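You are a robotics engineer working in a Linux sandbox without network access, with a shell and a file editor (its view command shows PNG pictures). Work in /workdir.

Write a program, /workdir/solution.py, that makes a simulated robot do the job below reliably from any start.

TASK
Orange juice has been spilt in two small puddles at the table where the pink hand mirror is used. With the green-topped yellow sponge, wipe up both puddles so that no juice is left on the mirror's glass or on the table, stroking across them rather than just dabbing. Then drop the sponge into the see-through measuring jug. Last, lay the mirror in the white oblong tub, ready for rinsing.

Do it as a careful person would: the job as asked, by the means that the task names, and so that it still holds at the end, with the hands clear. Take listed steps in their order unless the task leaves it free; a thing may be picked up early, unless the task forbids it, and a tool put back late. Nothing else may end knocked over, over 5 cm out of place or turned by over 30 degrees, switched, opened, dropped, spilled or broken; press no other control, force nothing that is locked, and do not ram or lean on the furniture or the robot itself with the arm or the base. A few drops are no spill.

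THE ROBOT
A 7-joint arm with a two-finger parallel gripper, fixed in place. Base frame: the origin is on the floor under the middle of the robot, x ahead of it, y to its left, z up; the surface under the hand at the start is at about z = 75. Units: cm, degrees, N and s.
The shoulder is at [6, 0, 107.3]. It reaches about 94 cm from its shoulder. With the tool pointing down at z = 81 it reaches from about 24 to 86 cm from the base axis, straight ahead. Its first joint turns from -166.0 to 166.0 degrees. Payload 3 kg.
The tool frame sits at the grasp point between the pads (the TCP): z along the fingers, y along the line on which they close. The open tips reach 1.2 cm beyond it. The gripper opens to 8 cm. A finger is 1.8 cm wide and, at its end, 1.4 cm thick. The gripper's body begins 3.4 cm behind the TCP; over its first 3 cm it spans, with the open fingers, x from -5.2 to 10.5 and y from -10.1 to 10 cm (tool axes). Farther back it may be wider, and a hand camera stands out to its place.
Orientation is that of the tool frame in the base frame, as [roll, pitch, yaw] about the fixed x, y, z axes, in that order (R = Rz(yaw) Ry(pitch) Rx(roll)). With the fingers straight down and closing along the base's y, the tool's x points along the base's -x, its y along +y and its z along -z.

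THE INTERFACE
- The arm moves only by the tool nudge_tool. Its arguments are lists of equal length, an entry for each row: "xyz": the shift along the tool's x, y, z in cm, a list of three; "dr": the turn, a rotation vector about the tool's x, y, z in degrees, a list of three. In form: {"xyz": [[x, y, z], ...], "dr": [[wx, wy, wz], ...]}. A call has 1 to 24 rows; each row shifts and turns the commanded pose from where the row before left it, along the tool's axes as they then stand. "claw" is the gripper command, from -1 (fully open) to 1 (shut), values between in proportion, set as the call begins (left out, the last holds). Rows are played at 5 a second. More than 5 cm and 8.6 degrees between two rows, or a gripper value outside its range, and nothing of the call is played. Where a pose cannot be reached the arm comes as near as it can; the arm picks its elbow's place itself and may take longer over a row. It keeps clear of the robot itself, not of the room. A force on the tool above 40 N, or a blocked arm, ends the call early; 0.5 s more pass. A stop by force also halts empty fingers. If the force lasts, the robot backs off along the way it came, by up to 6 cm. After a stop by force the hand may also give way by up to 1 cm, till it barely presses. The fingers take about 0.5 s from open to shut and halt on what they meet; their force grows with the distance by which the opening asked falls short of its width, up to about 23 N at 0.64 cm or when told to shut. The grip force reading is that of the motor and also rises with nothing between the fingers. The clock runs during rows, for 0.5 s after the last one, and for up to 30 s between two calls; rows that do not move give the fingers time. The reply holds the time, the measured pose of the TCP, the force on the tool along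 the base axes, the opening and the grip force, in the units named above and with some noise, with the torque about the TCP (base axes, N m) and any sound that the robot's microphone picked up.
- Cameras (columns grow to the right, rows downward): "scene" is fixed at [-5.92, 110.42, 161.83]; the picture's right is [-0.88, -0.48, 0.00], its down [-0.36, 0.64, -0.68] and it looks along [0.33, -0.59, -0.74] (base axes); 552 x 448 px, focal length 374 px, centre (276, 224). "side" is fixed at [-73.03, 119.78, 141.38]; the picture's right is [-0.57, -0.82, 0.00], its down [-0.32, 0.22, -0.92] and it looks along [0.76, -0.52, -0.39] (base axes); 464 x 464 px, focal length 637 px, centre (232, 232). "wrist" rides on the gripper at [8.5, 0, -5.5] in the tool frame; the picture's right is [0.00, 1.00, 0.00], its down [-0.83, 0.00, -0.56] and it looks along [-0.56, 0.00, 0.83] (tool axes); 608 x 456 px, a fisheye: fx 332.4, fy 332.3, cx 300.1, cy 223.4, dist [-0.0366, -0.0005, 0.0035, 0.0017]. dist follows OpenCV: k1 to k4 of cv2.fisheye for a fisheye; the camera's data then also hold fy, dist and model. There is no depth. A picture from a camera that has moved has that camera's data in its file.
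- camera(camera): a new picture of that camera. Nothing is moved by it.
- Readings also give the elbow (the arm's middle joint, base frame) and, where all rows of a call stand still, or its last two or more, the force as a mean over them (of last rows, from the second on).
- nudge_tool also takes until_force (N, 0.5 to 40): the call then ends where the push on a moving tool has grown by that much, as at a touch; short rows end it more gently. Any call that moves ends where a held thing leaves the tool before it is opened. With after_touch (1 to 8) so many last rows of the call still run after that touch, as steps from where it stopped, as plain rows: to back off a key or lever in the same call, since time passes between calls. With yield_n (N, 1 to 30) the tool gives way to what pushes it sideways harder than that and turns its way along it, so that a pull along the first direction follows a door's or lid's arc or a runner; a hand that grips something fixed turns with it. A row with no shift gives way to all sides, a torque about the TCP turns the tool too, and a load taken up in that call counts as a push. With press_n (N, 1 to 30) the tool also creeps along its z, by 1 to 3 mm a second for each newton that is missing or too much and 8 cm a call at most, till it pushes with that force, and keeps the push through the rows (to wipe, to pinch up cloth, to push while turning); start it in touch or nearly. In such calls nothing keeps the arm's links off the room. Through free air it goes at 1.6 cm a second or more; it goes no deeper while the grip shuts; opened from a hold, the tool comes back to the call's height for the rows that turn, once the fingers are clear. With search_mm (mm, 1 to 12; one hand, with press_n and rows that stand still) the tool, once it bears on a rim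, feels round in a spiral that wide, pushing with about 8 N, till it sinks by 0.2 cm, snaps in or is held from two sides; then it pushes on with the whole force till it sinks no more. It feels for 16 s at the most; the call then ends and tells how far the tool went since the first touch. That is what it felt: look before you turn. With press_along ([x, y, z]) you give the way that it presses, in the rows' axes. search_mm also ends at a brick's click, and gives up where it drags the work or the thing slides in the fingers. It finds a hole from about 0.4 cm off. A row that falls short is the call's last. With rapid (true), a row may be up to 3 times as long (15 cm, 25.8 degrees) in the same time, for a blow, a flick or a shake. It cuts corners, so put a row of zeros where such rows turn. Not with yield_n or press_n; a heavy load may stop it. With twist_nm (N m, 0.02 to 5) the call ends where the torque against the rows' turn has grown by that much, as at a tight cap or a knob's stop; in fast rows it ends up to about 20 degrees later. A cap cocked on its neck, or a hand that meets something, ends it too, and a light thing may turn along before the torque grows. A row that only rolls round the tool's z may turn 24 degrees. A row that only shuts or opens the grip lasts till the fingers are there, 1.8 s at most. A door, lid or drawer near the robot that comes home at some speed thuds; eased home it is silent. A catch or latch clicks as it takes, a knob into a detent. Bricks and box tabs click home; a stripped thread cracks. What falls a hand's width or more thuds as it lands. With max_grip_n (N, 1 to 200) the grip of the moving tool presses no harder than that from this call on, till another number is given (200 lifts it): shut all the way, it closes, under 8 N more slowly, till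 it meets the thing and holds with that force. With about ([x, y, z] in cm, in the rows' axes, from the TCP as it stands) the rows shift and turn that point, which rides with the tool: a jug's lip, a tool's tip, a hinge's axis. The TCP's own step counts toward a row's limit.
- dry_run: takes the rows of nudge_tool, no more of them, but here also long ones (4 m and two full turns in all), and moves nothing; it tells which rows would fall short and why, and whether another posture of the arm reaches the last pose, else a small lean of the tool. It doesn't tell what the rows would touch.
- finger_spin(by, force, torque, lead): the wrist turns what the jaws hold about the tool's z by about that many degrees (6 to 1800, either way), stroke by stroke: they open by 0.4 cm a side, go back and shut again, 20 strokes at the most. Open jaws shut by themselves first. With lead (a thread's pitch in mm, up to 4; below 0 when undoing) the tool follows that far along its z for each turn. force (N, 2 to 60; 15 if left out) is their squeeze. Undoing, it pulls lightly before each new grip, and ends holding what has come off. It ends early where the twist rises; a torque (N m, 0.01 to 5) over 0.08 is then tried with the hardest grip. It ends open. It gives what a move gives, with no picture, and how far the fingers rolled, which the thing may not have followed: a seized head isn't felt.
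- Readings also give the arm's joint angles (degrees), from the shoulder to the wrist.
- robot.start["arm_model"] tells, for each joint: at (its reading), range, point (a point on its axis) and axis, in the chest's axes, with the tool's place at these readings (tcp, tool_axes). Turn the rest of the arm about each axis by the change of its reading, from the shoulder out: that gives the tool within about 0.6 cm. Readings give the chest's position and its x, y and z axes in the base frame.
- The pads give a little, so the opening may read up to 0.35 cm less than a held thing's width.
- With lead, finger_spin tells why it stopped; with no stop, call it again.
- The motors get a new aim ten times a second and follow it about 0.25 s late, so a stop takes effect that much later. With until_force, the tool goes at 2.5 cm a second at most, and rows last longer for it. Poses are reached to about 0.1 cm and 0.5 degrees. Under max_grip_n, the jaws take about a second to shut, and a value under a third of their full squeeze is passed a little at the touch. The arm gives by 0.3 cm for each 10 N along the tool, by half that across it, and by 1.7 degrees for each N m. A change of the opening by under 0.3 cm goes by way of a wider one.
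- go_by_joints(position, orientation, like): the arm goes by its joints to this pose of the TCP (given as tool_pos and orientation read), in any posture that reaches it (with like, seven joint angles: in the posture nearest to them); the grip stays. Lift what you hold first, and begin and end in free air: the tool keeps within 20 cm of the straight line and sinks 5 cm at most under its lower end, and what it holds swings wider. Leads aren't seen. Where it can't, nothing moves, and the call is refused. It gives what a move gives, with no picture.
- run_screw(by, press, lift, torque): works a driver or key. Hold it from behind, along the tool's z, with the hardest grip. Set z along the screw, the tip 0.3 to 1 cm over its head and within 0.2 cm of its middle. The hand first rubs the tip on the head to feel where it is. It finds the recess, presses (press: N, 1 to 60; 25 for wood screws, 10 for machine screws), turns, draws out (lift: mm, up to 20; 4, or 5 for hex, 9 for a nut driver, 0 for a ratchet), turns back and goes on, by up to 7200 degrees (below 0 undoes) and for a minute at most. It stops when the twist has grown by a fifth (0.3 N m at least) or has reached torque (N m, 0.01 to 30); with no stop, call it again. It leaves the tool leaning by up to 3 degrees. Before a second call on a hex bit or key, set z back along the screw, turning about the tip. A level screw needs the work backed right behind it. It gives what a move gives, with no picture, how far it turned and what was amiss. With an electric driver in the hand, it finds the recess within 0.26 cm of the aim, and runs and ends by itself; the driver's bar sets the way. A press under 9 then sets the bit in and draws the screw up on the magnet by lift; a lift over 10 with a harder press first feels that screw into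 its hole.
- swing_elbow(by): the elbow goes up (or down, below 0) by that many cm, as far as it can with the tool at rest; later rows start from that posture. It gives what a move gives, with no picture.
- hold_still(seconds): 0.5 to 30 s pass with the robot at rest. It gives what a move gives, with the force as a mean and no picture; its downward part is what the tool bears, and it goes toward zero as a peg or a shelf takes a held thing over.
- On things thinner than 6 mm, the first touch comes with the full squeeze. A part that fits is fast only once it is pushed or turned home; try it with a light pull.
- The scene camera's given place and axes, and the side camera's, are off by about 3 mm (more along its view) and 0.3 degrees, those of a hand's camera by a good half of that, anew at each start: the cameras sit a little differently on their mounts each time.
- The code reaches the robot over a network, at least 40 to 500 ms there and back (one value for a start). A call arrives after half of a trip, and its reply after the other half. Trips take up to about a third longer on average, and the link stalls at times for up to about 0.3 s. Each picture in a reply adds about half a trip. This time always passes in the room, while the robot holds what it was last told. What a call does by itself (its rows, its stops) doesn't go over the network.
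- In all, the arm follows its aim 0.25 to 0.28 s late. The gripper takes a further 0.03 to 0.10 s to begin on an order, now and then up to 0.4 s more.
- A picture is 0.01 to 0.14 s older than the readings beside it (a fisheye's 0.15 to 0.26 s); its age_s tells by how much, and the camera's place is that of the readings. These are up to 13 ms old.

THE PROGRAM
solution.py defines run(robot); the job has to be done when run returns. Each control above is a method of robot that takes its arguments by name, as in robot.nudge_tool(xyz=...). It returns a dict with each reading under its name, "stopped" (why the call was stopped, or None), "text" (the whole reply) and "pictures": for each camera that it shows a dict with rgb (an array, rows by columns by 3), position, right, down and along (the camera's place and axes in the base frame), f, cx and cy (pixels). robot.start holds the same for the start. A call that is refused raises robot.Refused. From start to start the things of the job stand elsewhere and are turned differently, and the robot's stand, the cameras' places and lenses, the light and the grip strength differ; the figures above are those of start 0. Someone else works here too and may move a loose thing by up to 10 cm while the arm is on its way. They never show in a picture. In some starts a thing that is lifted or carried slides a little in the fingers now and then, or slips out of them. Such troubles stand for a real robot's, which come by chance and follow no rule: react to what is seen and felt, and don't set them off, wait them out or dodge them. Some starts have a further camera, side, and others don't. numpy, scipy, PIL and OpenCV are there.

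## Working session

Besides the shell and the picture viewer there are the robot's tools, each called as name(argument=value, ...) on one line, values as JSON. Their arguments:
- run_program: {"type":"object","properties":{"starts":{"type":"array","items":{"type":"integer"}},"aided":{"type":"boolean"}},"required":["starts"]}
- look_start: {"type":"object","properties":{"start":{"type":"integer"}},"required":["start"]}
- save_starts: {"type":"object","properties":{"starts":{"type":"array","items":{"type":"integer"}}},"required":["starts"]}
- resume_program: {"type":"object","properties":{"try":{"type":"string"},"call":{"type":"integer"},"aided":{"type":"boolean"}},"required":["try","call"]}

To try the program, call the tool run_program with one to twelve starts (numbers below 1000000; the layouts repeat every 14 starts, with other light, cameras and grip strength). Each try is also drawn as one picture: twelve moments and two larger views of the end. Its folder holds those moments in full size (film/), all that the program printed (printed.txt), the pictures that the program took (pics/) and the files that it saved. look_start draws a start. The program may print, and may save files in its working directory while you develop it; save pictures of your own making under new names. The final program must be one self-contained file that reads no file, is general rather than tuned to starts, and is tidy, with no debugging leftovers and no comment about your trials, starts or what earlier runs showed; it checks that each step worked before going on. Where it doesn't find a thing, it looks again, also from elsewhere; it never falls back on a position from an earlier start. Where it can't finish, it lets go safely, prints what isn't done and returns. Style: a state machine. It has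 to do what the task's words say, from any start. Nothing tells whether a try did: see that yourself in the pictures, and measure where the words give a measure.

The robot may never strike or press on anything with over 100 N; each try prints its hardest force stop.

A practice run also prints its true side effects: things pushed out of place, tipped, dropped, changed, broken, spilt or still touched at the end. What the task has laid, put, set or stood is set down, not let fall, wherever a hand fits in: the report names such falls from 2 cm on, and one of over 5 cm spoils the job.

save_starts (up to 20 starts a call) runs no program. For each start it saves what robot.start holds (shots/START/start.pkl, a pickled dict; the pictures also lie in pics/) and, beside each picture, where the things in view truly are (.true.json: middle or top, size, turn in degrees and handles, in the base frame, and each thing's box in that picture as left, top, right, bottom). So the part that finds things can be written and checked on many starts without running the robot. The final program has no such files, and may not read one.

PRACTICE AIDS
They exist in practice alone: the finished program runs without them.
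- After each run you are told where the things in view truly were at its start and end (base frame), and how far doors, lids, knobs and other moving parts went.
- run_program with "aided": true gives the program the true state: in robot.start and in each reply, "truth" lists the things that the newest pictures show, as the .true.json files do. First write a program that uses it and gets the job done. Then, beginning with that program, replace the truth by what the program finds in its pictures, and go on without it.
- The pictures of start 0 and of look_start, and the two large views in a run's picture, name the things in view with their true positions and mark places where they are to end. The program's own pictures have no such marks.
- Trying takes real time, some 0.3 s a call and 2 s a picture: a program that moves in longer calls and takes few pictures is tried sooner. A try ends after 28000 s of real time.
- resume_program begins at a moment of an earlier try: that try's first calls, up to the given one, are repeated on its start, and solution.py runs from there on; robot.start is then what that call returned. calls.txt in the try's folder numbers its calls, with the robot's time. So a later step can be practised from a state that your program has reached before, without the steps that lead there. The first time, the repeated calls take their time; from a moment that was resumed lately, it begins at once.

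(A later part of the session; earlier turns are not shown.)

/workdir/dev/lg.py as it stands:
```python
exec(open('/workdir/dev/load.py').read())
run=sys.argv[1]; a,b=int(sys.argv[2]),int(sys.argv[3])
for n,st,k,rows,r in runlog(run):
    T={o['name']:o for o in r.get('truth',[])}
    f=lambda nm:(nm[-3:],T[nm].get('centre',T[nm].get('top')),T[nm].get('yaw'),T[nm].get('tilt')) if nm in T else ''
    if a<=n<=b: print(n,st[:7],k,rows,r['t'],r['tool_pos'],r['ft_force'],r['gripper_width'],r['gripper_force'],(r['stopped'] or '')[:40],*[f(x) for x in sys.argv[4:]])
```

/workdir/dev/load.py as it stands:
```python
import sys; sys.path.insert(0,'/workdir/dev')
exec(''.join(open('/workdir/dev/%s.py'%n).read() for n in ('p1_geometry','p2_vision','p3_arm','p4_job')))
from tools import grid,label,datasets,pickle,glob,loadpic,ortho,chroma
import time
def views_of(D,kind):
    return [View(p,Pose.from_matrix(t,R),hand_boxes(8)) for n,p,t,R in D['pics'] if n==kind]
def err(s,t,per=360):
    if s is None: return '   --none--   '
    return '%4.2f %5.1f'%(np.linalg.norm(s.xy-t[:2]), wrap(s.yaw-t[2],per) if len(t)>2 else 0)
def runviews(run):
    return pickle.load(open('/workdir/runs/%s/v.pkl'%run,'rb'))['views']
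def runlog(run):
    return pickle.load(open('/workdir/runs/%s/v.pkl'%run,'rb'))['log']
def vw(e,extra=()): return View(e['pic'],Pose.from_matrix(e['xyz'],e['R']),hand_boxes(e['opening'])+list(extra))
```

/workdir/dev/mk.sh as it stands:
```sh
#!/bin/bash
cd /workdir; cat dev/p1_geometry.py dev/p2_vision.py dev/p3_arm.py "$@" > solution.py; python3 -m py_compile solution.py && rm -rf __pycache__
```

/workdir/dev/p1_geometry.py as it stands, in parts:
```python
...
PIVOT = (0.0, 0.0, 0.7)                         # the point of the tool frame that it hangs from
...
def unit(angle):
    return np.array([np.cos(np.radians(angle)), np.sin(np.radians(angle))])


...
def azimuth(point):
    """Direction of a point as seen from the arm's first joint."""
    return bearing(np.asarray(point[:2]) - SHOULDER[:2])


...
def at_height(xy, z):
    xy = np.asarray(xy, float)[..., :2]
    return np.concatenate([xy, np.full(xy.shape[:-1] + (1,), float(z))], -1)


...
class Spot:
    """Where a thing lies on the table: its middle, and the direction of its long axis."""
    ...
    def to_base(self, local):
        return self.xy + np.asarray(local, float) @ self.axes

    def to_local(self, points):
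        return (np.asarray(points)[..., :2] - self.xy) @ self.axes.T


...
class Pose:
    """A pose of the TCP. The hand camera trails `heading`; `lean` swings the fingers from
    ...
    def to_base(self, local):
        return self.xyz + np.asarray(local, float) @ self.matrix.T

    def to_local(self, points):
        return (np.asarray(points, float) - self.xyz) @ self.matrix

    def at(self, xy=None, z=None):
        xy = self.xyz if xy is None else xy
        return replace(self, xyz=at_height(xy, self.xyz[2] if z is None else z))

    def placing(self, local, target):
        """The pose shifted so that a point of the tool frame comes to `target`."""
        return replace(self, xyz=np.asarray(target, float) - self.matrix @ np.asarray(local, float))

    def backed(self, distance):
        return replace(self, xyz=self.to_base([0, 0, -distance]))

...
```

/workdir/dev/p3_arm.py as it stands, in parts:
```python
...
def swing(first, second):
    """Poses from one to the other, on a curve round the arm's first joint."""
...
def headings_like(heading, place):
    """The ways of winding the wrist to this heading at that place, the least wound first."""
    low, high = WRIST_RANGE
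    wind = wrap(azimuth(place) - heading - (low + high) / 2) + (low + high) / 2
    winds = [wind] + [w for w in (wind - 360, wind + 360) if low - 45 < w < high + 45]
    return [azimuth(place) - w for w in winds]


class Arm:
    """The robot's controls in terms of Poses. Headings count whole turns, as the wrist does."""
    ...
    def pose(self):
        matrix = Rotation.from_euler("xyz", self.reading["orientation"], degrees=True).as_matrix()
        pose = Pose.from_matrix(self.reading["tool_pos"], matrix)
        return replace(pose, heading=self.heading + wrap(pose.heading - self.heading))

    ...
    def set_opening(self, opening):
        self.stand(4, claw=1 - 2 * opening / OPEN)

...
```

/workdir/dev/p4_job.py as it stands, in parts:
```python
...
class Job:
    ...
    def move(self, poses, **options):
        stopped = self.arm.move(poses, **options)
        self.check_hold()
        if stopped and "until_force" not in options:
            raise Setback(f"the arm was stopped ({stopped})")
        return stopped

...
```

```bash
cd /workdir && cat dev/p4_job.py
```

```text
# ----------------------------------------------------------------------------- the job

TRIES_PER_STATE = 6
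PINCH = 0.66                        # of its width: holds the sponge without wringing it out
HANDLE_OPENING = 5.6
FINDERS = {"sponge": find_sponge, "mirror": find_mirror, "jug": find_jug, "tub": find_tub}
# Places of the hand camera for a close look: cm toward the robot and to the left, height, lean.
VIEWPOINTS = {"sponge": [(12, 0, 103, -5)], "mirror": [(8, 0, 108, -5)], "jug": [(5, 0, 105, 0)],
              "tub": [(14, -10, 112, -5), (14, 10, 112, -5)]}
FROM_ASIDE = (4, 13, 100, -5)       # from here the glass doesn't mirror the held sponge


class State(Enum):
    SURVEY = "finding the things"
    FETCH_SPONGE = "taking the sponge"
    WIPE_GLASS = "wiping the mirror's glass"
    WIPE_TABLE = "wiping the table"
    DROP_SPONGE = "dropping the sponge into the jug"
    FETCH_MIRROR = "taking the mirror"
    LAY_MIRROR = "laying the mirror in the tub"
    DONE = "done"


class Job:
    """The state machine. Each state is a method, which checks its work and returns the next."""

    def __init__(self, robot):
        self.robot, self.arm = robot, Arm(robot)
        self.at = {}                # the Spot at which each thing was last seen
        self.wet = []               # places on the table that are still to be wiped
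        self.held = None            # "sponge", "mirror" or None
        self.load = np.empty((0, 3))    # points on the held thing, in the tool frame
        self.to_do = [State.WIPE_GLASS, State.WIPE_TABLE, State.DROP_SPONGE, State.LAY_MIRROR]
        self.tries = Counter()

    def run(self):
        state = State.SURVEY
        while state is not State.DONE:
            self.tries[state] += 1
            if self.tries[state] > TRIES_PER_STATE:
                return self.give_up(state)
            try:
                state = getattr(self, state.name.lower())()
            except (Setback, self.robot.Refused) as trouble:
                print(f"Setback in {state.value}: {trouble}")
                self.back_off()
                state = state if state is State.SURVEY else self.next_state()
        print("The job is done.")

    def next_state(self):
        if not self.to_do:
            return State.DONE
        if self.held:
            return self.to_do[0]
        return State.FETCH_MIRROR if self.to_do[0] is State.LAY_MIRROR else State.FETCH_SPONGE

    def completed(self, state):
        self.to_do.remove(state)
        return self.next_state()

    # ---- states

    def survey(self):
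        self.search(list(FINDERS) + ["puddle"])
        self.wet = [self.at["puddle"].xy]
        return State.FETCH_SPONGE

    def fetch_sponge(self):
        self.locate("sponge")
        for _ in range(3):
            sponge = self.at["sponge"]
            grip, square = self.plan_sponge_grip(sponge)
            self.travel(grip.backed(10), claw=-1)
            seen = find_sponge([self.look()], sponge.xy, 16)
            if seen is None:
                raise Setback("the sponge is no longer in sight")
            self.at["sponge"] = seen
            if np.linalg.norm(seen.xy - sponge.xy) < 1.5:
                break
        else:
            raise Setback("the sponge doesn't stay put")
        sponge = self.at["sponge"]
        grip, square = self.plan_sponge_grip(sponge)
        self.descend(grip)
        self.arm.set_opening(PINCH * sponge.size[1])
        self.take("sponge", box_points([sponge_box(sponge.size)]))
        self.move([grip.backed(7)], step=2.5)
        if not square:
            self.set_down_sponge(grip, self.free_place(grip))
            return State.FETCH_SPONGE
        return self.next_state()

    def wipe_glass(self):
        """The mirror is light and slides, so the strokes are gentle and run outward, and the
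        mirror is looked at again after each pair of them."""
        for count, lane in enumerate(2 * (0, 0.8, -0.8)):
            if not self.sponge_sits_well():
                return State.FETCH_SPONGE
            view, head = self.look_at_glass()
            traces = find_traces(view, head, GLASS_RADIUS, TABLE + MIRROR_THICK)
            if count >= 3 and not len(traces):
                self.note_drops(view, head)
                return self.completed(State.WIPE_GLASS)
            ends = self.plan_strokes(head, TABLE + MIRROR_THICK, 4.5)
            ends = [end.at(end.to_base([lane, 0, 0])) for end in ends]
            for start, end in (ends, ends[::-1]):
                self.stroke([blend(start, end, 0.15), end], press=1.1, step=0.45)
        raise Setback("juice is left on the glass")

    def wipe_table(self):
        if not self.sponge_sits_well():
            return State.FETCH_SPONGE
        wet = self.wet[0]
        first, last = self.plan_strokes(wet, TABLE, 5.5)
        self.stroke([end.at(end.to_base([lane, 0, 0]))
                     for lane in (0, 1.2, -1.2) for end in (first, last, first)], press=4, step=1.2)
        view = self.look_from(wet, *FROM_ASIDE)
        self.wet.pop(0)
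        self.note_drops(view, wet)
        return State.WIPE_TABLE if self.wet else self.completed(State.WIPE_TABLE)

    def drop_sponge(self):
        if not self.sponge_sits_well():
            return State.FETCH_SPONGE
        jug = self.locate("jug")
        drop = self.plan_drop(jug)
        self.travel(drop.at(z=drop.xyz[2] + 5))
        self.move([drop], step=2)
        self.let_go(OPEN)
        self.move([drop.at(z=drop.xyz[2] + 7)])
        if not sponge_in_jug(self.look_from(jug.xy, *VIEWPOINTS["jug"][0]), jug):
            self.at["sponge"] = replace(self.at["sponge"], xy=jug.xy)
            raise Setback("the sponge isn't in the jug")
        return self.completed(State.DROP_SPONGE)

    def fetch_mirror(self):
        self.locate("tub")
        self.locate("mirror")
        for _ in range(3):
            mirror = self.at["mirror"]
            self.travel(self.plan_mirror_grip(mirror).backed(12), claw=-1)
            seen = find_mirror([self.look()], mirror.xy, 20)
            if seen is None:
                raise Setback("the mirror is no longer in sight")
            self.at["mirror"] = seen
            if np.linalg.norm(seen.xy - mirror.xy) < 1.5:
                break
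        else:
            raise Setback("the mirror doesn't stay put")
        grip = self.plan_mirror_grip(self.at["mirror"])
        self.descend(grip, opening=HANDLE_OPENING)
        self.arm.set_opening(0)
        self.take("mirror", np.vstack(held_mirror_parts(HANDLE_GRIP, 60)))
        self.move(self.raising_arc(grip), step=2)
        return State.LAY_MIRROR

    def lay_mirror(self):
        self.see_mirror_hang()
        for _ in range(3):
            tub = self.at["tub"]
            last = self.plan_laying(tub)[-1]
            self.travel(Pose(at_height(last.xyz, TUB_RIM + 23), last.heading, -5).drawn_in(), step=2.5)
            seen = find_tub([self.see_mirror_hang()], tub.xy, 12)
            if seen is not None and np.linalg.norm(seen.xy - tub.xy) < 1.5:
                break
            if np.linalg.norm(self.locate("tub").xy - tub.xy) < 1.5:
                break
        self.travel(self.plan_laying(self.at["tub"])[0], step=2.5)
        self.see_mirror_hang()
        way = self.plan_laying(self.at["tub"])
        self.move(way[:-1], step=2)
        self.move(way[-1:], step=0.4, until_force=5)
        self.let_go(4.2)
        self.move([self.arm.pose.backed(8)], step=2)
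        tub = self.at["tub"]
        if not mirror_in_tub(self.look_from(tub.xy, 6, 0, 108), tub):
            self.at["mirror"] = replace(self.at["mirror"], xy=tub.xy)
            raise Setback("the mirror doesn't lie in the tub")
        return self.completed(State.LAY_MIRROR)

    def give_up(self, state):
        print(f"Giving up on {state.value}. Not done: {', '.join(s.value for s in self.to_do)}.")

    # ---- looking

    def look(self):
        return self.arm.look([sponge_box(np.add(self.at["sponge"].size, 0.6))]
                             if self.held == "sponge" else [])

    def look_from(self, target, back, left, height, lean=-5):
        """A picture with the hand camera near the target, or as near as the arm reaches."""
        heading = azimuth(target)
        camera = Spot(np.asarray(target), heading).to_base([-back, left])
        pose = Pose(None, heading, lean).placing(HAND_CAMERA, at_height(camera, height))
        self.travel(pose.drawn_in())
        return self.look()

    def search(self, names):
        """Sweep the hand camera over the table till all these things are found."""
        scene = View(self.robot.camera(camera="scene")["pictures"]["scene"])
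        middle = polar(55, azimuth(self.arm.pose.xyz))
        hint = find_sponge([scene], middle, 80) or find_mirror([scene], middle, 80)
        middle = polar(55, azimuth(middle if hint is None else hint.xy))
        missing, views = list(names), []
        for distance, spread, count in ((41, 50, 6), (58, 52, 8), (30, 75, 6)):
            angles = azimuth(middle) + np.linspace(-spread, spread, count)
            if azimuth(self.arm.pose.xyz) > azimuth(middle):
                angles = angles[::-1]
            views = [self.look_from(polar(distance, angle), 0, 0, 119, lean=-15) for angle in angles]
            for name in list(missing):
                if name == "puddle":
                    found = "mirror" in self.at and find_puddle(views, middle, 60, self.at["mirror"])
                else:
                    found = FINDERS[name](views, middle, 55)
                if found:
                    self.at[name] = found
                    missing.remove(name)
            if not missing:
                return
        raise Setback(f"can't find the {' and the '.join(missing)}")

    def locate(self, name):
        """Look afresh at a thing, which someone may have moved; from elsewhere if need be."""
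        last = self.at[name].xy
        for shift in ((0, 0), (0, 9), (8, 0), (0, -9), (-8, 0)):
            target = Spot(last, azimuth(last)).to_base(shift)
            views = [self.look_from(target, *viewpoint) for viewpoint in VIEWPOINTS[name]]
            found = FINDERS[name](views, last, 20 if name == "mirror" else 14)
            if found:
                self.at[name] = found
                return found
        self.search([name])
        return self.at[name]

    def look_at_glass(self):
        """A picture that shows all of the mirror's glass, and the middle of the glass."""
        for _ in range(3):
            head = head_of(self.at["mirror"])
            view = self.look_from(head, *FROM_ASIDE)
            self.at["mirror"] = find_mirror([view], head, 18) or self.locate("mirror")
            if np.linalg.norm(head_of(self.at["mirror"]) - head) < 2:
                return view, head_of(self.at["mirror"])
        raise Setback("the mirror doesn't stay put")

    def note_drops(self, view, centre):
        """Add what juice shows on the table round this place to the places to be wiped."""
        traces = find_traces(view, centre, 10, TABLE)
        traces = traces[mirror_distance(self.at["mirror"].to_local(traces)) > 1]
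        for trace in traces:
            if all(np.linalg.norm(trace - place) > 4.5 for place in self.wet):
                self.wet.append(traces[np.linalg.norm(traces - trace, axis=1) < 4.5].mean(0))

    def sponge_sits_well(self):
        """Whether the sponge is squarely in the fingers. If not, it is set down for a new grip."""
        view = self.arm.look()
        corners = self.arm.pose.to_base(box_points([sponge_box(self.at["sponge"].size)], 20))
        fit = overlap(view, view.mask(SPONGE_COLOUR), [corners])
        self.last_fit = fit
        if fit < 0.15:
            self.lose()
        return True

    def see_mirror_hang(self):
        view = self.look()
        hold = find_held_mirror(view, self.arm.pose)
        if hold is None:
            raise Setback("can't see how the mirror hangs")
        self.mirror_hold = hold
        self.load = np.vstack(held_mirror_parts(*hold))
        view.usable *= 1 - cv2.dilate(view.mask(PINK), np.ones((13, 13)))
        return view

    # ---- planning

    def clearances(self, points):
        """How far the points keep from the tub and jug, and from where the jug's handle may be."""
        hard = soft = np.inf
        if "tub" in self.at:
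            sideways = rounded_box_distance(self.at["tub"].to_local(points), TUB_HALF + 0.15, TUB_CORNER)
            hard = prism_distance(sideways, points[..., 2] - TUB_RIM).min()
        if "jug" in self.at:
            sideways = np.linalg.norm(self.at["jug"].to_local(points), axis=-1)
            hard = min(hard, prism_distance(sideways - JUG_RADIUS, points[..., 2] - JUG_RIM).min())
            soft = prism_distance(sideways - JUG_HANDLE_REACH, points[..., 2] - JUG_RIM).min()
        return hard, soft

    def crowding(self, points, margin=1.0):
        """A cost for coming near the tub or the jug."""
        hard, soft = self.clearances(points)
        return 10 * max(0, margin - hard) + 0.3 * max(0, 3 - hard) + max(0, margin - soft)

    def body(self, opening=None):
        boxes = hand_boxes(self.arm.opening if opening is None else opening) + [CAMERA_BOX]
        return np.vstack([box_points(boxes), self.load])

    def first_reachable(self, options, what):
        """Of (cost, poses) options, the poses of the cheapest one that the arm can go through."""
        for _, poses in sorted(options, key=lambda option: option[0])[:40]:
            if self.arm.reaches(self.route(poses[0]) + poses[1:]):
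                return poses
        raise Setback(f"the arm doesn't reach {what}")

    def plan_sponge_grip(self, sponge):
        """The pose for gripping the sponge, and whether that is a square grip at its middle."""
        hand, options = self.body(OPEN), []
        headings = headings_like(sponge.yaw, sponge.xy) + headings_like(sponge.yaw + 180, sponge.xy)
        for heading, roll, rise, shift in product(headings, (0, -6, 6, -12, 12), (0, 0.3, 0.6, 0.9),
                                                  (0, -2, 2)):
            middle = at_height(sponge.xy + shift * unit(heading), TABLE + sponge.size[2] - 1.8 + rise)
            grip = Pose(None, heading, 0, roll).placing([0, 0, 1.8 - SPONGE_BITE], middle)
            grip = grip.tilted_out()
            points = grip.to_base(hand)
            if points[:, 2].min() > TABLE + 0.15:
                cost = (self.crowding(points, 0.8) + abs(roll) / 3 + 3 * rise + abs(shift)
                        + abs(azimuth(sponge.xy) - heading + 45) / 150)
                options.append((cost, [grip.backed(10), grip]))
        grip = self.first_reachable(options, "the sponge")[-1]
        off = grip.to_local(at_height(sponge.xy, TABLE + sponge.size[2] - SPONGE_BITE))
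        return grip, abs(grip.roll) + abs(grip.lean) < 3 and abs(off[0]) < 1 and off[2] < 0.45

    def free_place(self, grip):
        """A place near this grip where the sponge has room for a square one."""
        hand = self.body(OPEN)

        def cost(xy):
            points = Pose(at_height(xy, TABLE + 2), grip.heading).to_base(hand)
            others = min(mirror_distance(self.at["mirror"].to_local(xy)),
                         np.linalg.norm(xy - self.at["puddle"].xy) - 4)
            return (self.crowding(points, 2) + 5 * max(0, 7 - others)
                    + 0.2 * np.linalg.norm(xy - grip.xyz[:2]) + 0.1 * np.linalg.norm(xy - self.at["puddle"].xy))

        return min((grip.xyz[:2] + d * way for d in (0, 2, 4, 6, 8, 10) for way in circle(16)), key=cost)

    def plan_strokes(self, centre, level, reach):
        """The ends of a broadside stroke over this place that keeps clear of the other things."""
        body, options = self.body(), []
        z = level + self.load[:, 2].max()
        for heading in azimuth(centre) - np.arange(-190, 101, 10):
            def cost(left):
                pose = Pose(at_height(centre + left * unit(heading + 90), z), heading)
                points = np.vstack([pose.to_base(body + [lane, 0, 0]) for lane in (-1.2, 1.2)])
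                low = points[points[:, 2] < TABLE + MIRROR_THICK - 0.1]
                nearest = mirror_distance(self.at["mirror"].to_local(low)).min(initial=9)
                return self.crowding(points, 1.5) + 5 * max(0, 1 - nearest) - abs(left), pose
            ends = [min((cost(side * d) for d in (reach - 2, reach - 1, reach)), key=lambda c: c[0]) for side in (-1, 1)]
            total = sum(c for c, _ in ends) + cost(0)[0] + abs(azimuth(centre) - heading) / 150
            options.append((total, [ends[0][1].backed(3), ends[0][1], ends[1][1]]))
        return self.first_reachable(options, "the juice")[1:]

    def plan_drop(self, jug):
        """A pose that holds the sponge on end over the jug's mouth."""
        hand = box_points(hand_boxes(OPEN) + [CAMERA_BOX])
        on_end = self.at["sponge"].size[2] == SPONGE[0]
        options = []
        for wind, lean in product(range(-150, 121, 30), (0,) if on_end else (-75, -60)):
            pose = Pose(None, azimuth(jug.xy) - wind, lean).placing(self.load.mean(0), at_height(jug.xy, 0))
            z = max(JUG_RIM + 1.2 - pose.to_base(hand)[:, 2].min(),
                    JUG_RIM - 1.5 - pose.to_base(self.load)[:, 2].min())
            pose = pose.at(z=pose.xyz[2] + z)
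            options.append((abs(abs(wind) - 90) + abs(wind - 90) / 10 + 10 * lean,
                            [pose.at(z=pose.xyz[2] + 5), pose]))
        return self.first_reachable(options, "over the jug")[-1]

    def plan_mirror_grip(self, mirror):
        pivot = at_height(mirror.to_base([HANDLE_GRIP, 0]), TABLE + MIRROR_THICK / 2 + 0.05)
        grips = [Pose(None, heading).placing(PIVOT, pivot) for heading in headings_like(mirror.yaw, pivot)]
        return self.first_reachable([(n, [grip.backed(12), grip] + self.raising_arc(grip))
                                     for n, grip in enumerate(grips)], "the mirror")[1]

    @staticmethod
    def raising_arc(grip):
        """Poses that raise the mirror's handle while its head's tip stays put, and then lift it."""
        arm = MIRROR_LENGTH / 2 - HANDLE_GRIP
        arc = [replace(grip, xyz=grip.xyz + arm * np.append((1 - unit(a)[0]) * unit(grip.heading), unit(a)[1]))
               for a in (15, 30, 45)]
        return arc + [arc[-1].at(z=grip.xyz[2] + arm + 4)]

    def plan_laying(self, tub):
        """Poses that set the hanging mirror's tip on the tub's floor and then lower its handle.
        Where the far end is beyond reach, the tip lands short of it and slides on."""
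        grip, droop = self.mirror_hold
        hand = box_points(hand_boxes(4.2) + [CAMERA_BOX], 0.8)
        home = MIRROR_LENGTH / 2 + 0.3

        def resting(yaw, skew, tip, slope=None, lift=0):
            """The pose at which the head's tip is at that place along the tub's middle line."""
            outward = unit(azimuth(Spot(tub.xy, yaw).to_base([grip, 0])) - yaw - skew)
            for tilt in range(0, 40):
                pose = Pose(None, yaw + skew, *(tilt * outward))
                angle = droop if slope is None else slope + pose.lean
                head = held_mirror_parts(grip, angle)[0]
                middle = Spot(tub.xy, yaw).to_base([tip - HEAD_RADIUS * unit(angle - pose.lean)[0], 0])
                pose = pose.placing(head.mean(0), at_height(middle, 0))
                pose = pose.at(z=pose.xyz[2] - pose.to_base(head)[:, 2].min() + TUB_FLOOR + lift)
                if pose.stretch <= MAX_STRETCH:
                    break
            return pose

        def tilt_of(pose):
            return np.hypot(pose.lean, pose.roll)

        def clears_rim(pose):
            points = pose.to_base(hand)
            wall = np.abs(rounded_box_distance(tub.to_local(points), TUB_HALF, TUB_CORNER))
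            return points[wall < 0.7, 2].min(initial=99) > TUB_RIM + 0.25

        options = []
        for yaw, skew in product(headings_like(tub.yaw, tub.xy) + headings_like(tub.yaw + 180, tub.xy),
                                 (0, -4, 4, -8, 8)):
            if tilt_of(resting(yaw, skew, home, 10)) > 25:
                continue
            last = next((s for s in np.arange(6, 21, 0.5) if clears_rim(resting(yaw, skew, home, s))), 21)
            tip = next((t for t in np.arange(home - 1.5, 0, -1.5)
                        if tilt_of(resting(yaw, skew, t, lift=10)) <= 16), 0)
            above = resting(yaw, skew, tip, lift=10)
            way = [above, above.at(z=above.xyz[2] - 10)]
            way += [resting(yaw, skew, tip, s) for s in np.linspace(droop - above.lean, 32, 5)[1:]]
            way += [resting(yaw, skew, home, s) for s in (23, last + 2, last)]
            cost = (last + (abs(skew) + tilt_of(way[-1]) + home - tip) / 5
                    + abs(azimuth(tub.xy) - yaw) / 90)
            options.append((cost, way))
        return self.first_reachable(options, "into the tub")

    # ---- moving

    def route(self, goal):
        """Poses that lead to the goal, as low as the things on the table allow."""
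        here, body = self.arm.pose, self.body()
        for height in np.arange(min(here.xyz[2], goal.xyz[2]), 118, 2.0):
            start, end = (pose.at(z=max(pose.xyz[2], height)) for pose in (here, goal))
            way = [pose.drawn_in() for pose in [start] + swing(start, end)]
            points = np.vstack([pose.to_base(body) for pose in way[:1] + subdivide(way, 4, 15)])
            if min(self.clearances(points)) > 2 and points[:, 2].min() > TABLE + 5:
                break
        return way + [goal]

    def move(self, poses, **options):
        stopped = self.arm.move(poses, **options)
        self.check_hold()
        if stopped and "until_force" not in options:
            raise Setback(f"the arm was stopped ({stopped})")
        return stopped

    def travel(self, goal, **options):
        self.move(self.route(goal), **options)
        if np.linalg.norm(self.arm.pose.xyz - goal.xyz) > 1.5:
            raise Setback("the arm fell short")

    def descend(self, grip, opening=OPEN):
        """Bring the open fingers down round a thing, ready to stop at a touch."""
        self.move([grip.backed(10), grip.backed(4)], claw=1 - 2 * opening / OPEN)
        self.move([grip], step=0.5, until_force=4)
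        if np.linalg.norm(self.arm.pose.xyz - grip.xyz) > 0.6:
            raise Setback("the fingers met something on their way down")

    def take(self, name, points):
        self.held, self.load = name, points
        self.check_hold()

    def check_hold(self):
        if self.held == "mirror" and self.arm.opening < 0.8 or (
                self.held == "sponge" and self.arm.reading["gripper_force"] < 1.0):
            self.lose()

    def lose(self):
        name, self.held, self.load = self.held, None, np.empty((0, 3))
        self.at[name] = replace(self.at[name], xy=self.arm.pose.xyz[:2])
        raise Setback(f"the {name} isn't in the fingers")

    def let_go(self, opening):
        self.held, self.load = None, np.empty((0, 3))
        self.arm.set_opening(opening)

    def back_off(self):
        here = self.arm.pose
        if here.xyz[2] < TABLE + 12:
            self.arm.move([here.backed(8)], step=2.5)

    def set_down_sponge(self, grip, place):
        """Put the sponge down at that place, as it lay when it was taken with this grip."""
        down = grip.at(place)
        self.travel(down.backed(6))
        self.move([down.backed(2)], step=2)
        self.move([down], step=0.4, until_force=3)
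        self.let_go(OPEN)
        self.at["sponge"] = replace(self.at["sponge"], xy=place)
        self.move([down.backed(8)], step=2.5)

    def stroke(self, poses, press, step):
        """Touch the sponge down at the first pose and wipe through the others with that force."""
        self.travel(poses[0].backed(3))
        self.move([poses[0].backed(1.2)], step=2)
        self.move([poses[0].backed(-0.6)], step=0.2, until_force=2.5)
        self.arm.stand(6, press_n=press)
        for pose in poses[1:]:
            self.move([self.arm.pose.at(pose.xyz)], step=step, press_n=press)
        self.move([self.arm.pose.backed(3)], step=2)


def run(robot):
    Job(robot).run()
```

```bash
cd /workdir && ls runs runs/013_start6 runs/013_start6/film && cat runs/013_start6/printed.txt && cat runs/013_start2/printed.txt | cut -c1-220 | head -90
```

```text
runs:
002_start0
003_start0
004_start0
005_start0
006_start0
007_start0
008_start0
008_start1
008_start2
008_start3
008_start4
008_start5
008_start6
009_start10
009_start11
009_start12
009_start13
009_start7
009_start8
009_start9
010_start0
011_start0
012_start0
013_start0
013_start2
013_start6

runs/013_start6:
calls.txt
film
film.png
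pics
printed.txt
solution.py
v.pkl

runs/013_start6/film:
00_0s.png
01_13s.png
02_46s.png
03_66s.png
04_83s.png
05_106s.png
06_127s.png
07_161s.png
08_190s.png
09_225s.png
10_281s.png
11_325s.png
>> survey t=0 call 0
   found {'sponge': ([55.3, 21.5], 105), 'mirror': ([40.5, 36.1], 94), 'jug': ([33.5, -10.7], 0), 'tub': ([86.6, 32.6], 66), 'puddle': ([40.0, 14.2], 0)}
>> fetch_sponge t=20 call 19
   located sponge [55.3, 21.6] 105
   grip [55.3, 21.6, 77.2] h105 l0 r0 True [9.5, 19.6]
   grip [55.5, 21.4, 77.2] h105 l0 r0 True [9.3, 19.6]
   call 30 stopped in row 3: the held thing left the tool; the commanded pose is now the measured one [] [55.58, 21.5, 77.18] 4.5 5.7
>> wipe_glass t=48 call 31
   sits 0.89 4.4 5.9
   traces 5.3 3414 [0.305 0.297] [40.3, 41.9]
   sits 0.91 4.4 5.9
   traces 5.3 0 [0.023 0.   ] [40.3, 41.9]
   sits 0.91 4.41 5.7
   traces 5.3 0 [0.023 0.   ] [40.3, 41.9]
   sits 0.90 4.41 5.6
   traces 5.3 0 [0.024 0.   ] [40.3, 41.9]
   traces 10 0 [0.025 0.008] [40.3, 41.9]
>> wipe_table t=141 call 90
   sits 0.88 4.41 6.2
   strokes [43.7, 10.1, 77.2] h43 l0 r0 [36.3, 18.2, 77.2]
   traces 10 0 [0.011 0.003] [40.0, 14.2]
>> drop_sponge t=175 call 109
   sits 0.85 4.42 6.0
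   located jug [33.3, -10.6] 0
   drop [33.1, -11.1, 94.7] h-111 l-75 r0
   call 118 None ['heard: thud'] [33.03, -11.14, 94.69] 7.97 0.0
>> fetch_mirror t=198 call 122
   located tub [86.5, 32.5] 67
   located mirror [40.5, 36.1] 94
>> lay_mirror t=224 call 140
   hang [-9.2, 86.1, 1.3, 0.5] 0.94 lean 0 82
   lay [82.4, 31.8, 96.0] h63 l11 r-11 -> [82.1, 25.1, 79.7] h63 l1 r-1
   hang [-9.6, 90.0, 1.4, 0.0] 0.91 lean -5 92
   located tub [86.0, 32.1] 66
   lay [82.5, 32.6, 96.7] h66 l10 r-12 -> [82.3, 23.8, 79.6] h66 l1 r-1
   hang [-9.6, 90.0, 1.3, 0.1] 0.86 lean 10 76
   lay [82.5, 32.6, 96.7] h66 l10 r-12 -> [82.3, 23.8, 79.6] h66 l1 r-1
   call 158 stopped in row 8: the held thing left the tool; the commanded pose is now the measured one [] [82.66, 32.31, 96.83] 0.0 20.9
Setback in laying the mirror in the tub: the mirror isn't in the fingers
>> fetch_mirror t=252 call 158
   located tub [86.2, 32.3] 66
   located mirror [81.3, 26.1] 42
Setback in taking the mirror: the mirror is no longer in sight
>> fetch_mirror t=266 call 171
   located tub [86.2, 32.0] 67
   located mirror [81.0, 27.1] 38
Setback in taking the mirror: the mirror is no longer in sight
>> fetch_mirror t=281 call 184
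   located tub [86.1, 32.2] 66
   located mirror [81.1, 26.9] 39
Setback in taking the mirror: the mirror is no longer in sight
>> fetch_mirror t=296 call 197
   located tub [86.1, 32.1] 67
   located mirror [81.0, 26.9] 39
Setback in taking the mirror: the mirror is no longer in sight
>> fetch_mirror t=311 call 210
   located tub [86.1, 32.0] 67
   located mirror [81.1, 26.9] 39
Setback in taking the mirror: the mirror is no longer in sight
Giving up on taking the mirror. Not done: laying the mirror in the tub.
   jug [np.float64(27.81), np.float64(0.0)] tub None
>> survey t=0 call 0
   found {'sponge': ([57.1, 13.5], 90), 'mirror': ([41.9, 34.6], 270), 'jug': ([40.1, -18.3], 0), 'tub': ([76.9, 19.6], 42), 'puddle': ([40.1, 14.0], 0)}
>> fetch_sponge t=20 call 19
   located sponge [57.2, 13.5] 91
   grip [57.0, 11.5, 78.1] h91 l0 r-12 False [0.6, 13.3]
   grip [57.3, 11.4, 78.1] h90 l0 r-12 False [0.5, 13.3]
   call 31 stopped in row 3: the held thing left the tool; the commanded pose is now the measured one [] [56.39, 11.51, 82.31] 4.7 3.5
Setback in taking the sponge: the arm was stopped (stopped in row 3: the held thing left the tool; the commanded pose is now the measured one)
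   call 32 stopped in row 3: the held thing left the tool; the commanded pose is now the measured one [] [55.84, 11.49, 85.05] 4.4 3.4
>> wipe_glass t=48 call 32
   sits 0.51 4.4 3.8
   traces 5.3 3681 [0.304 0.298] [42.0, 28.7]
   sits 0.55 4.38 3.4
   traces 5.3 3110 [0.377 0.165] [40.8, 30.2]
   sits 0.53 4.39 3.7
   traces 5.3 3453 [0.412 0.217] [38.7, 33.2]
   sits 0.54 4.38 3.6
   traces 5.3 2514 [0.41  0.207] [37.0, 34.9]
   sits 0.55 4.39 3.7
   traces 5.3 2062 [0.404 0.181] [35.8, 36.1]
   sits 0.53 4.41 3.7
   traces 5.3 2335 [0.402 0.199] [33.5, 38.8]
Setback in wiping the mirror's glass: juice is left on the glass
>> wipe_glass t=220 call 150
   sits 0.53 4.39 2.8
   traces 5.3 1572 [0.347 0.15 ] [30.6, 41.3]
   sits 0.53 4.37 3.6
   traces 5.3 1519 [0.339 0.146] [27.7, 43.9]
   call 186 None ['heard: thud'] [23.2, 44.97, 82.75] 4.37 3.1
   call 187 None ['heard: thud'] [24.56, 44.7, 81.5] 4.37 3.1
   sits 0.53 4.37 3.5
   call 271 None ["out of reach, approached as far as the arm can: row 3 (row 3: the arm would meet the robot's body; short by 1.1 cm and 2.0 degrees)"] [-11.59, 32.17, 111.37] 4.37 3.2
Setback in wiping the mirror's glass: the arm fell short
>> wipe_glass t=364 call 271
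   sits 0.48 4.37 3.5
   call 344 None ["out of reach, approached as far as the arm can: row 2 (row 2: the arm would meet the robot's body; short by 1.8 cm and 3.0 degrees)"] [27.76, 29.03, 111.5] 4.39 3.6
Setback in wiping the mirror's glass: the arm fell short
>> wipe_glass t=443 call 344
   sits 0.49 4.39 3.7
   call 347 None ["out of reach, approached as far as the arm can: row 1 (row 1: the arm would meet the robot's body; short by 3.6 cm and 2.0 degrees)"] [27.82, 29.11, 111.38] 4.39 3.2
Setback in wiping the mirror's glass: the arm fell short
>> wipe_glass t=445 call 347
   sits 0.49 4.39 3.6
   call 350 None ["out of reach, approached as far as the arm can: row 1 (row 1: the arm would meet the robot's body; short by 3.9 cm and 2.0 degrees)"] [27.81, 29.12, 111.38] 4.39 4.1
Setback in wiping the mirror's glass: the arm fell short
>> wipe_glass t=448 call 350
   sits 0.49 4.39 3.7
   call 353 None ["out of reach, approached as far as the arm can: row 1 (row 1: the arm would meet the robot's body; short by 3.9 cm and 2.0 degrees)"] [27.81, 29.12, 111.37] 4.39 3.1
Setback in wiping the mirror's glass: the arm fell short
Giving up on wiping the mirror's glass. Not done: wiping the mirror's glass, wiping the table, dropping the sponge into the jug, laying the mirror in the tub.
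   jug None tub None
```

```bash
cd /workdir && python3 dev/lg.py 013_start6 20 34 'sponge' | cut -c1-250; echo; python3 dev/lg.py 013_start6 132 160 'hand mirror' | cut -c1-250; echo;  python3 dev/lg.py 013_start0 132 170 'hand mirror' | cut -c1-250
```

```text
20 fetch_s {} 12 34.2 [51.72, 20.31, 96.86] [0.7, 0.2, -0.1] 8.01 0.0  ('nge', [55.5, 21.7, 76.6], None, None)
24 fetch_s {'claw': -1} 12 39.2 [55.15, 21.47, 87.17] [-0.8, -0.3, 0.4] 8.01 0.0  ('nge', [55.5, 21.7, 76.6], None, None)
28 fetch_s {'claw': -1.0} 3 42.3 [55.58, 21.41, 81.24] [-0.7, -0.4, 0.3] 8.01 0.0  ('nge', [55.5, 21.7, 76.6], None, None)
29 fetch_s {'until_force': 4} 9 44.8 [55.57, 21.5, 77.17] [0.6, -0.2, 0.1] 8.01 0.0  ('nge', [55.5, 21.7, 76.6], None, None)
30 fetch_s {'claw': -0.07250000000000001} 4 46.2 [55.58, 21.5, 77.18] [0.8, -0.5, -0.7] 4.5 5.7 stopped in row 3: the held thing left th ('nge', [55.5, 21.7, 76.6], None, None)
31 fetch_s {} 3 48.0 [55.48, 21.33, 84.28] [0.5, -0.1, 0.1] 4.4 6.0  ('nge', [55.4, 21.5, 83.7], None, None)
34 wipe_gl {} 11 52.3 [32.78, 53.5, 93.55] [0.9, 0.6, 0.0] 4.4 6.0  ('nge', [32.9, 53.6, 92.9], None, None)

133 fetch_m {'claw': -1} 8 213.4 [41.12, 27.66, 88.22] [-0.5, 0.2, -0.2] 7.97 0.2  ('ror', [40.7, 36.2, 75.6], 94.0, 0)
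137 fetch_m {'claw': -0.3999999999999999} 3 216.5 [41.28, 27.77, 80.21] [-0.1, 0.6, 0.3] 5.6 0.1  ('ror', [40.7, 36.2, 75.6], 94.0, 0)
138 fetch_m {'until_force': 4} 8 218.8 [41.14, 28.02, 76.57] [-0.4, -0.4, -0.5] 5.6 0.0  ('ror', [40.7, 36.2, 75.6], 94.0, 0)
139 fetch_m {'claw': 1.0} 4 220.4 [41.13, 28.02, 76.56] [0.9, 0.8, 0.0] 2.58 25.6  ('ror', [40.6, 36.2, 75.6], 93.0, 0)
140 fetch_m {} 14 223.9 [40.83, 33.69, 100.59] [0.3, -0.4, -1.6] 2.59 25.9  ('ror', [40.8, 33.9, 90.7], 95.0, 82)
144 lay_mir {} 21 231.4 [77.86, 23.53, 105.43] [0.1, 0.3, -1.3] 2.6 26.8  ('ror', [77.2, 22.3, 95.2], -122.0, 92)
147 lay_mir {} 8 236.6 [78.44, 19.33, 105.75] [-0.1, 0.2, -2.2] 2.6 25.4  ('ror', [77.0, 18.8, 95.5], -160.0, 92)
150 lay_mir {} 7 240.5 [71.43, 36.58, 105.81] [-0.6, 0.6, -1.7] 2.6 26.2  ('ror', [70.1, 36.1, 95.6], -165.0, 91)
154 lay_mir {} 12 247.3 [82.61, 32.51, 106.66] [-0.4, -0.4, -1.5] 2.6 26.2  ('ror', [85.0, 32.8, 96.7], 25.0, 76)
158 lay_mir {} 24 252.1 [82.66, 32.31, 96.83] [0.2, -1.1, -0.6] 0.0 20.9 stopped in row 8: the held thing left th ('ror', [79.9, 25.8, 80.7], 44.0, 25)
159 fetch_m {} 10 254.8 [78.32, 19.16, 105.73] [-0.4, 0.0, -1.0] 0.0 20.3  ('ror', [79.9, 26.8, 80.4], 40.0, 23)

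133 fetch_m {'claw': -1} 24 212.1 [1.83, 66.94, 91.2] [0.0, -0.5, 0.3] 7.99 0.1  ('ror', [5.0, 61.5, 75.6], -45.0, 0)
134 fetch_m {'claw': -1} 6 213.9 [-1.02, 67.7, 88.53] [0.7, -0.5, -0.3] 7.99 0.1  ('ror', [5.0, 61.5, 75.6], -45.0, 0)
138 fetch_m {'claw': -0.3999999999999999} 3 216.8 [-0.7, 67.06, 80.34] [0.7, 0.1, -0.1] 5.61 0.1  ('ror', [5.0, 61.5, 75.6], -45.0, 0)
139 fetch_m {'until_force': 4} 8 219.0 [-0.72, 66.9, 76.26] [0.0, 0.3, 0.6] 5.61 0.1  ('ror', [5.0, 61.5, 75.6], -45.0, 0)
140 fetch_m {'claw': 1.0} 4 220.7 [-0.69, 66.91, 76.26] [0.9, 0.0, -0.5] 2.62 22.6  ('ror', [5.0, 61.5, 75.6], -44.0, 0)
141 fetch_m {} 14 224.1 [3.46, 62.95, 100.6] [-1.2, 0.1, -0.9] 2.62 23.1  ('ror', [5.3, 61.0, 92.1], -46.0, 66)
145 lay_mir {} 24 231.8 [26.12, 72.21, 105.36] [0.1, -0.2, -2.3] 2.62 22.9  ('ror', [24.8, 73.7, 96.6], 132.0, 71)
146 lay_mir {} 1 232.6 [27.13, 72.54, 105.62] [-0.1, -0.1, -2.4] 2.62 22.9  ('ror', [26.1, 74.2, 96.9], 124.0, 71)
149 lay_mir {} 6 237.0 [31.35, 70.49, 105.83] [0.0, -0.7, -2.0] 2.62 22.6  ('ror', [31.7, 72.3, 97.1], 77.0, 71)
152 lay_mir {} 5 240.4 [13.7, 74.72, 105.64] [-0.1, -0.2, -0.8] 2.62 22.9  ('ror', [14.1, 76.6, 96.9], 78.0, 71)
156 lay_mir {} 10 247.1 [23.5, 81.99, 103.06] [-0.4, -0.6, -1.7] 2.62 22.9  ('ror', [23.0, 86.0, 95.0], 103.0, 60)
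160 lay_mir {} 19 254.1 [29.14, 78.83, 81.18] [0.1, -1.5, -0.4] 2.62 22.8  ('ror', [24.9, 85.3, 78.6], 124.0, 14)
161 lay_mir {'until_force': 5} 3 255.3 [29.24, 78.64, 80.11] [-0.8, -0.1, -0.1] 2.62 22.7  ('ror', [25.0, 85.2, 78.0], 124.0, 11)
162 lay_mir {'claw': -0.050000000000000044} 4 257.0 [29.31, 78.65, 80.15] [0.5, -0.4, 0.9] 4.21 0.0  ('ror', [25.2, 85.0, 76.0], 124.0, 0)
163 lay_mir {} 4 258.4 [28.98, 77.6, 88.0] [0.2, -0.4, 0.8] 4.21 0.0  ('ror', [25.2, 85.0, 76.0], 124.0, 0)
164 lay_mir {} 8 260.7 [22.63, 74.1, 101.85] [0.6, 0.2, -0.6] 4.21 0.1  ('ror', [25.2, 85.0, 76.0], 124.0, 0)
```

View /workdir/runs/013_start6/film.png

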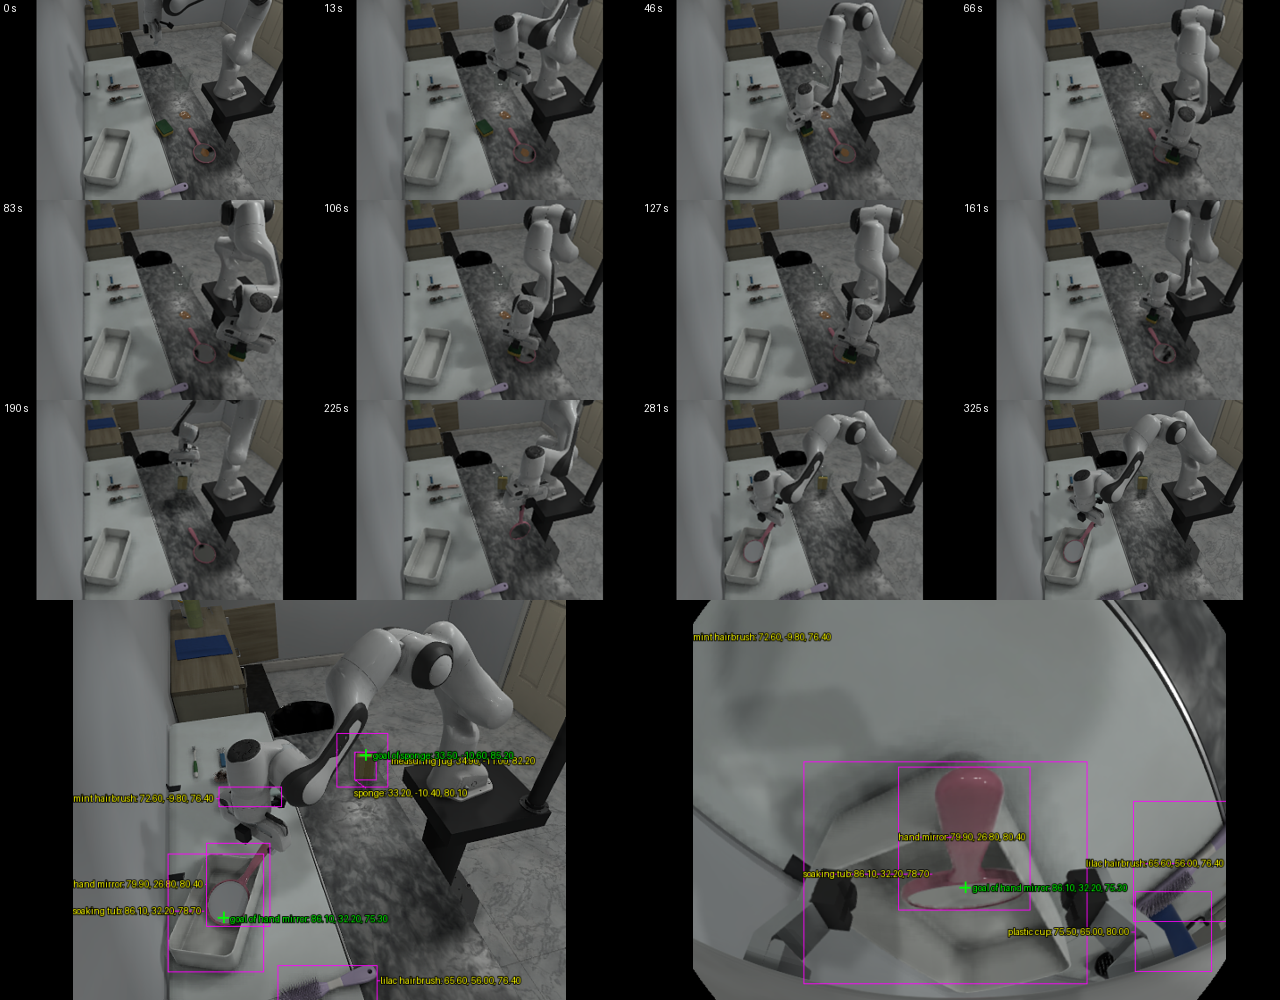

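```bash
cd /workdir && cat > dev/x9.py <<'EOF'

GRIP=-2.0
def T(r,n):
    for o in r.get('truth',[]):
        if o['name']==n: return o
def run(robot):
    arm=Arm(robot)
    m=T(robot.start,'hand mirror')
    if m is None: print('no truth'); return
    sp=Spot(np.array(m['centre'][:2]),m['yaw'])
    piv=at_height(sp.to_base([GRIP,0]),75.55)
    g=Pose(None,headings_like(sp.yaw,piv)[0]).placing(PIVOT,piv)
    arm.move(swing(arm.pose,g.at(z=105))+[g.backed(12)],claw=-1)
    m2=T(arm.reading,'hand mirror') or m
    if np.linalg.norm(np.subtract(m2['centre'],m['centre']))>0.3: print('moved',m['centre'],m2['centre'])
    sp=Spot(np.array(m2['centre'][:2]),m2['yaw']); piv=at_height(sp.to_base([GRIP,0]),75.55)
    g=Pose(None,headings_like(sp.yaw,piv)[0]).placing(PIVOT,piv)
    arm.move([g.backed(10),g.backed(3)],claw=-0.4)
    arm.move([g.backed(-0.4)],step=0.3,until_force=3)
    z0=arm.pose.xyz[2]
    arm.set_opening(0)
    last=[None]
    def log(s):
        o=T(arm.reading,'hand mirror')
        if o is None: return
        v=np.append(arm.pose.to_local(o['centre']),o['tilt']/10)
        if last[0] is None or np.abs(v-last[0]).max()>0.25 or s:
            print(' t%.0f z%.0f'%(arm.reading['t'],arm.pose.xyz[2]),np.round(v[:3],1).tolist(),o['tilt'],arm.opening,arm.reading['gripper_force'],(s or '')[:44]); last[0]=v
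    print('z0 %.2f'%z0); log(None)
    H=12 if GRIP>-4 else 24
    for z in np.arange(3,H+1,3):
        log(arm.move([g.at(z=76+z)],step=1.5))
    out=unit(azimuth(g.xyz))
    for k in range(14):
        if arm.opening<0.5: break
        log(arm.move([g.at(g.xyz[:2]+out*(12 if k%2==0 else 0),76+H)],step=1.5))
    print('end t%.0f'%arm.reading['t'],arm.opening,arm.reading['ft_force'])
EOF
dev/mk.sh dev/x9.py
```

```text
(no output)
```

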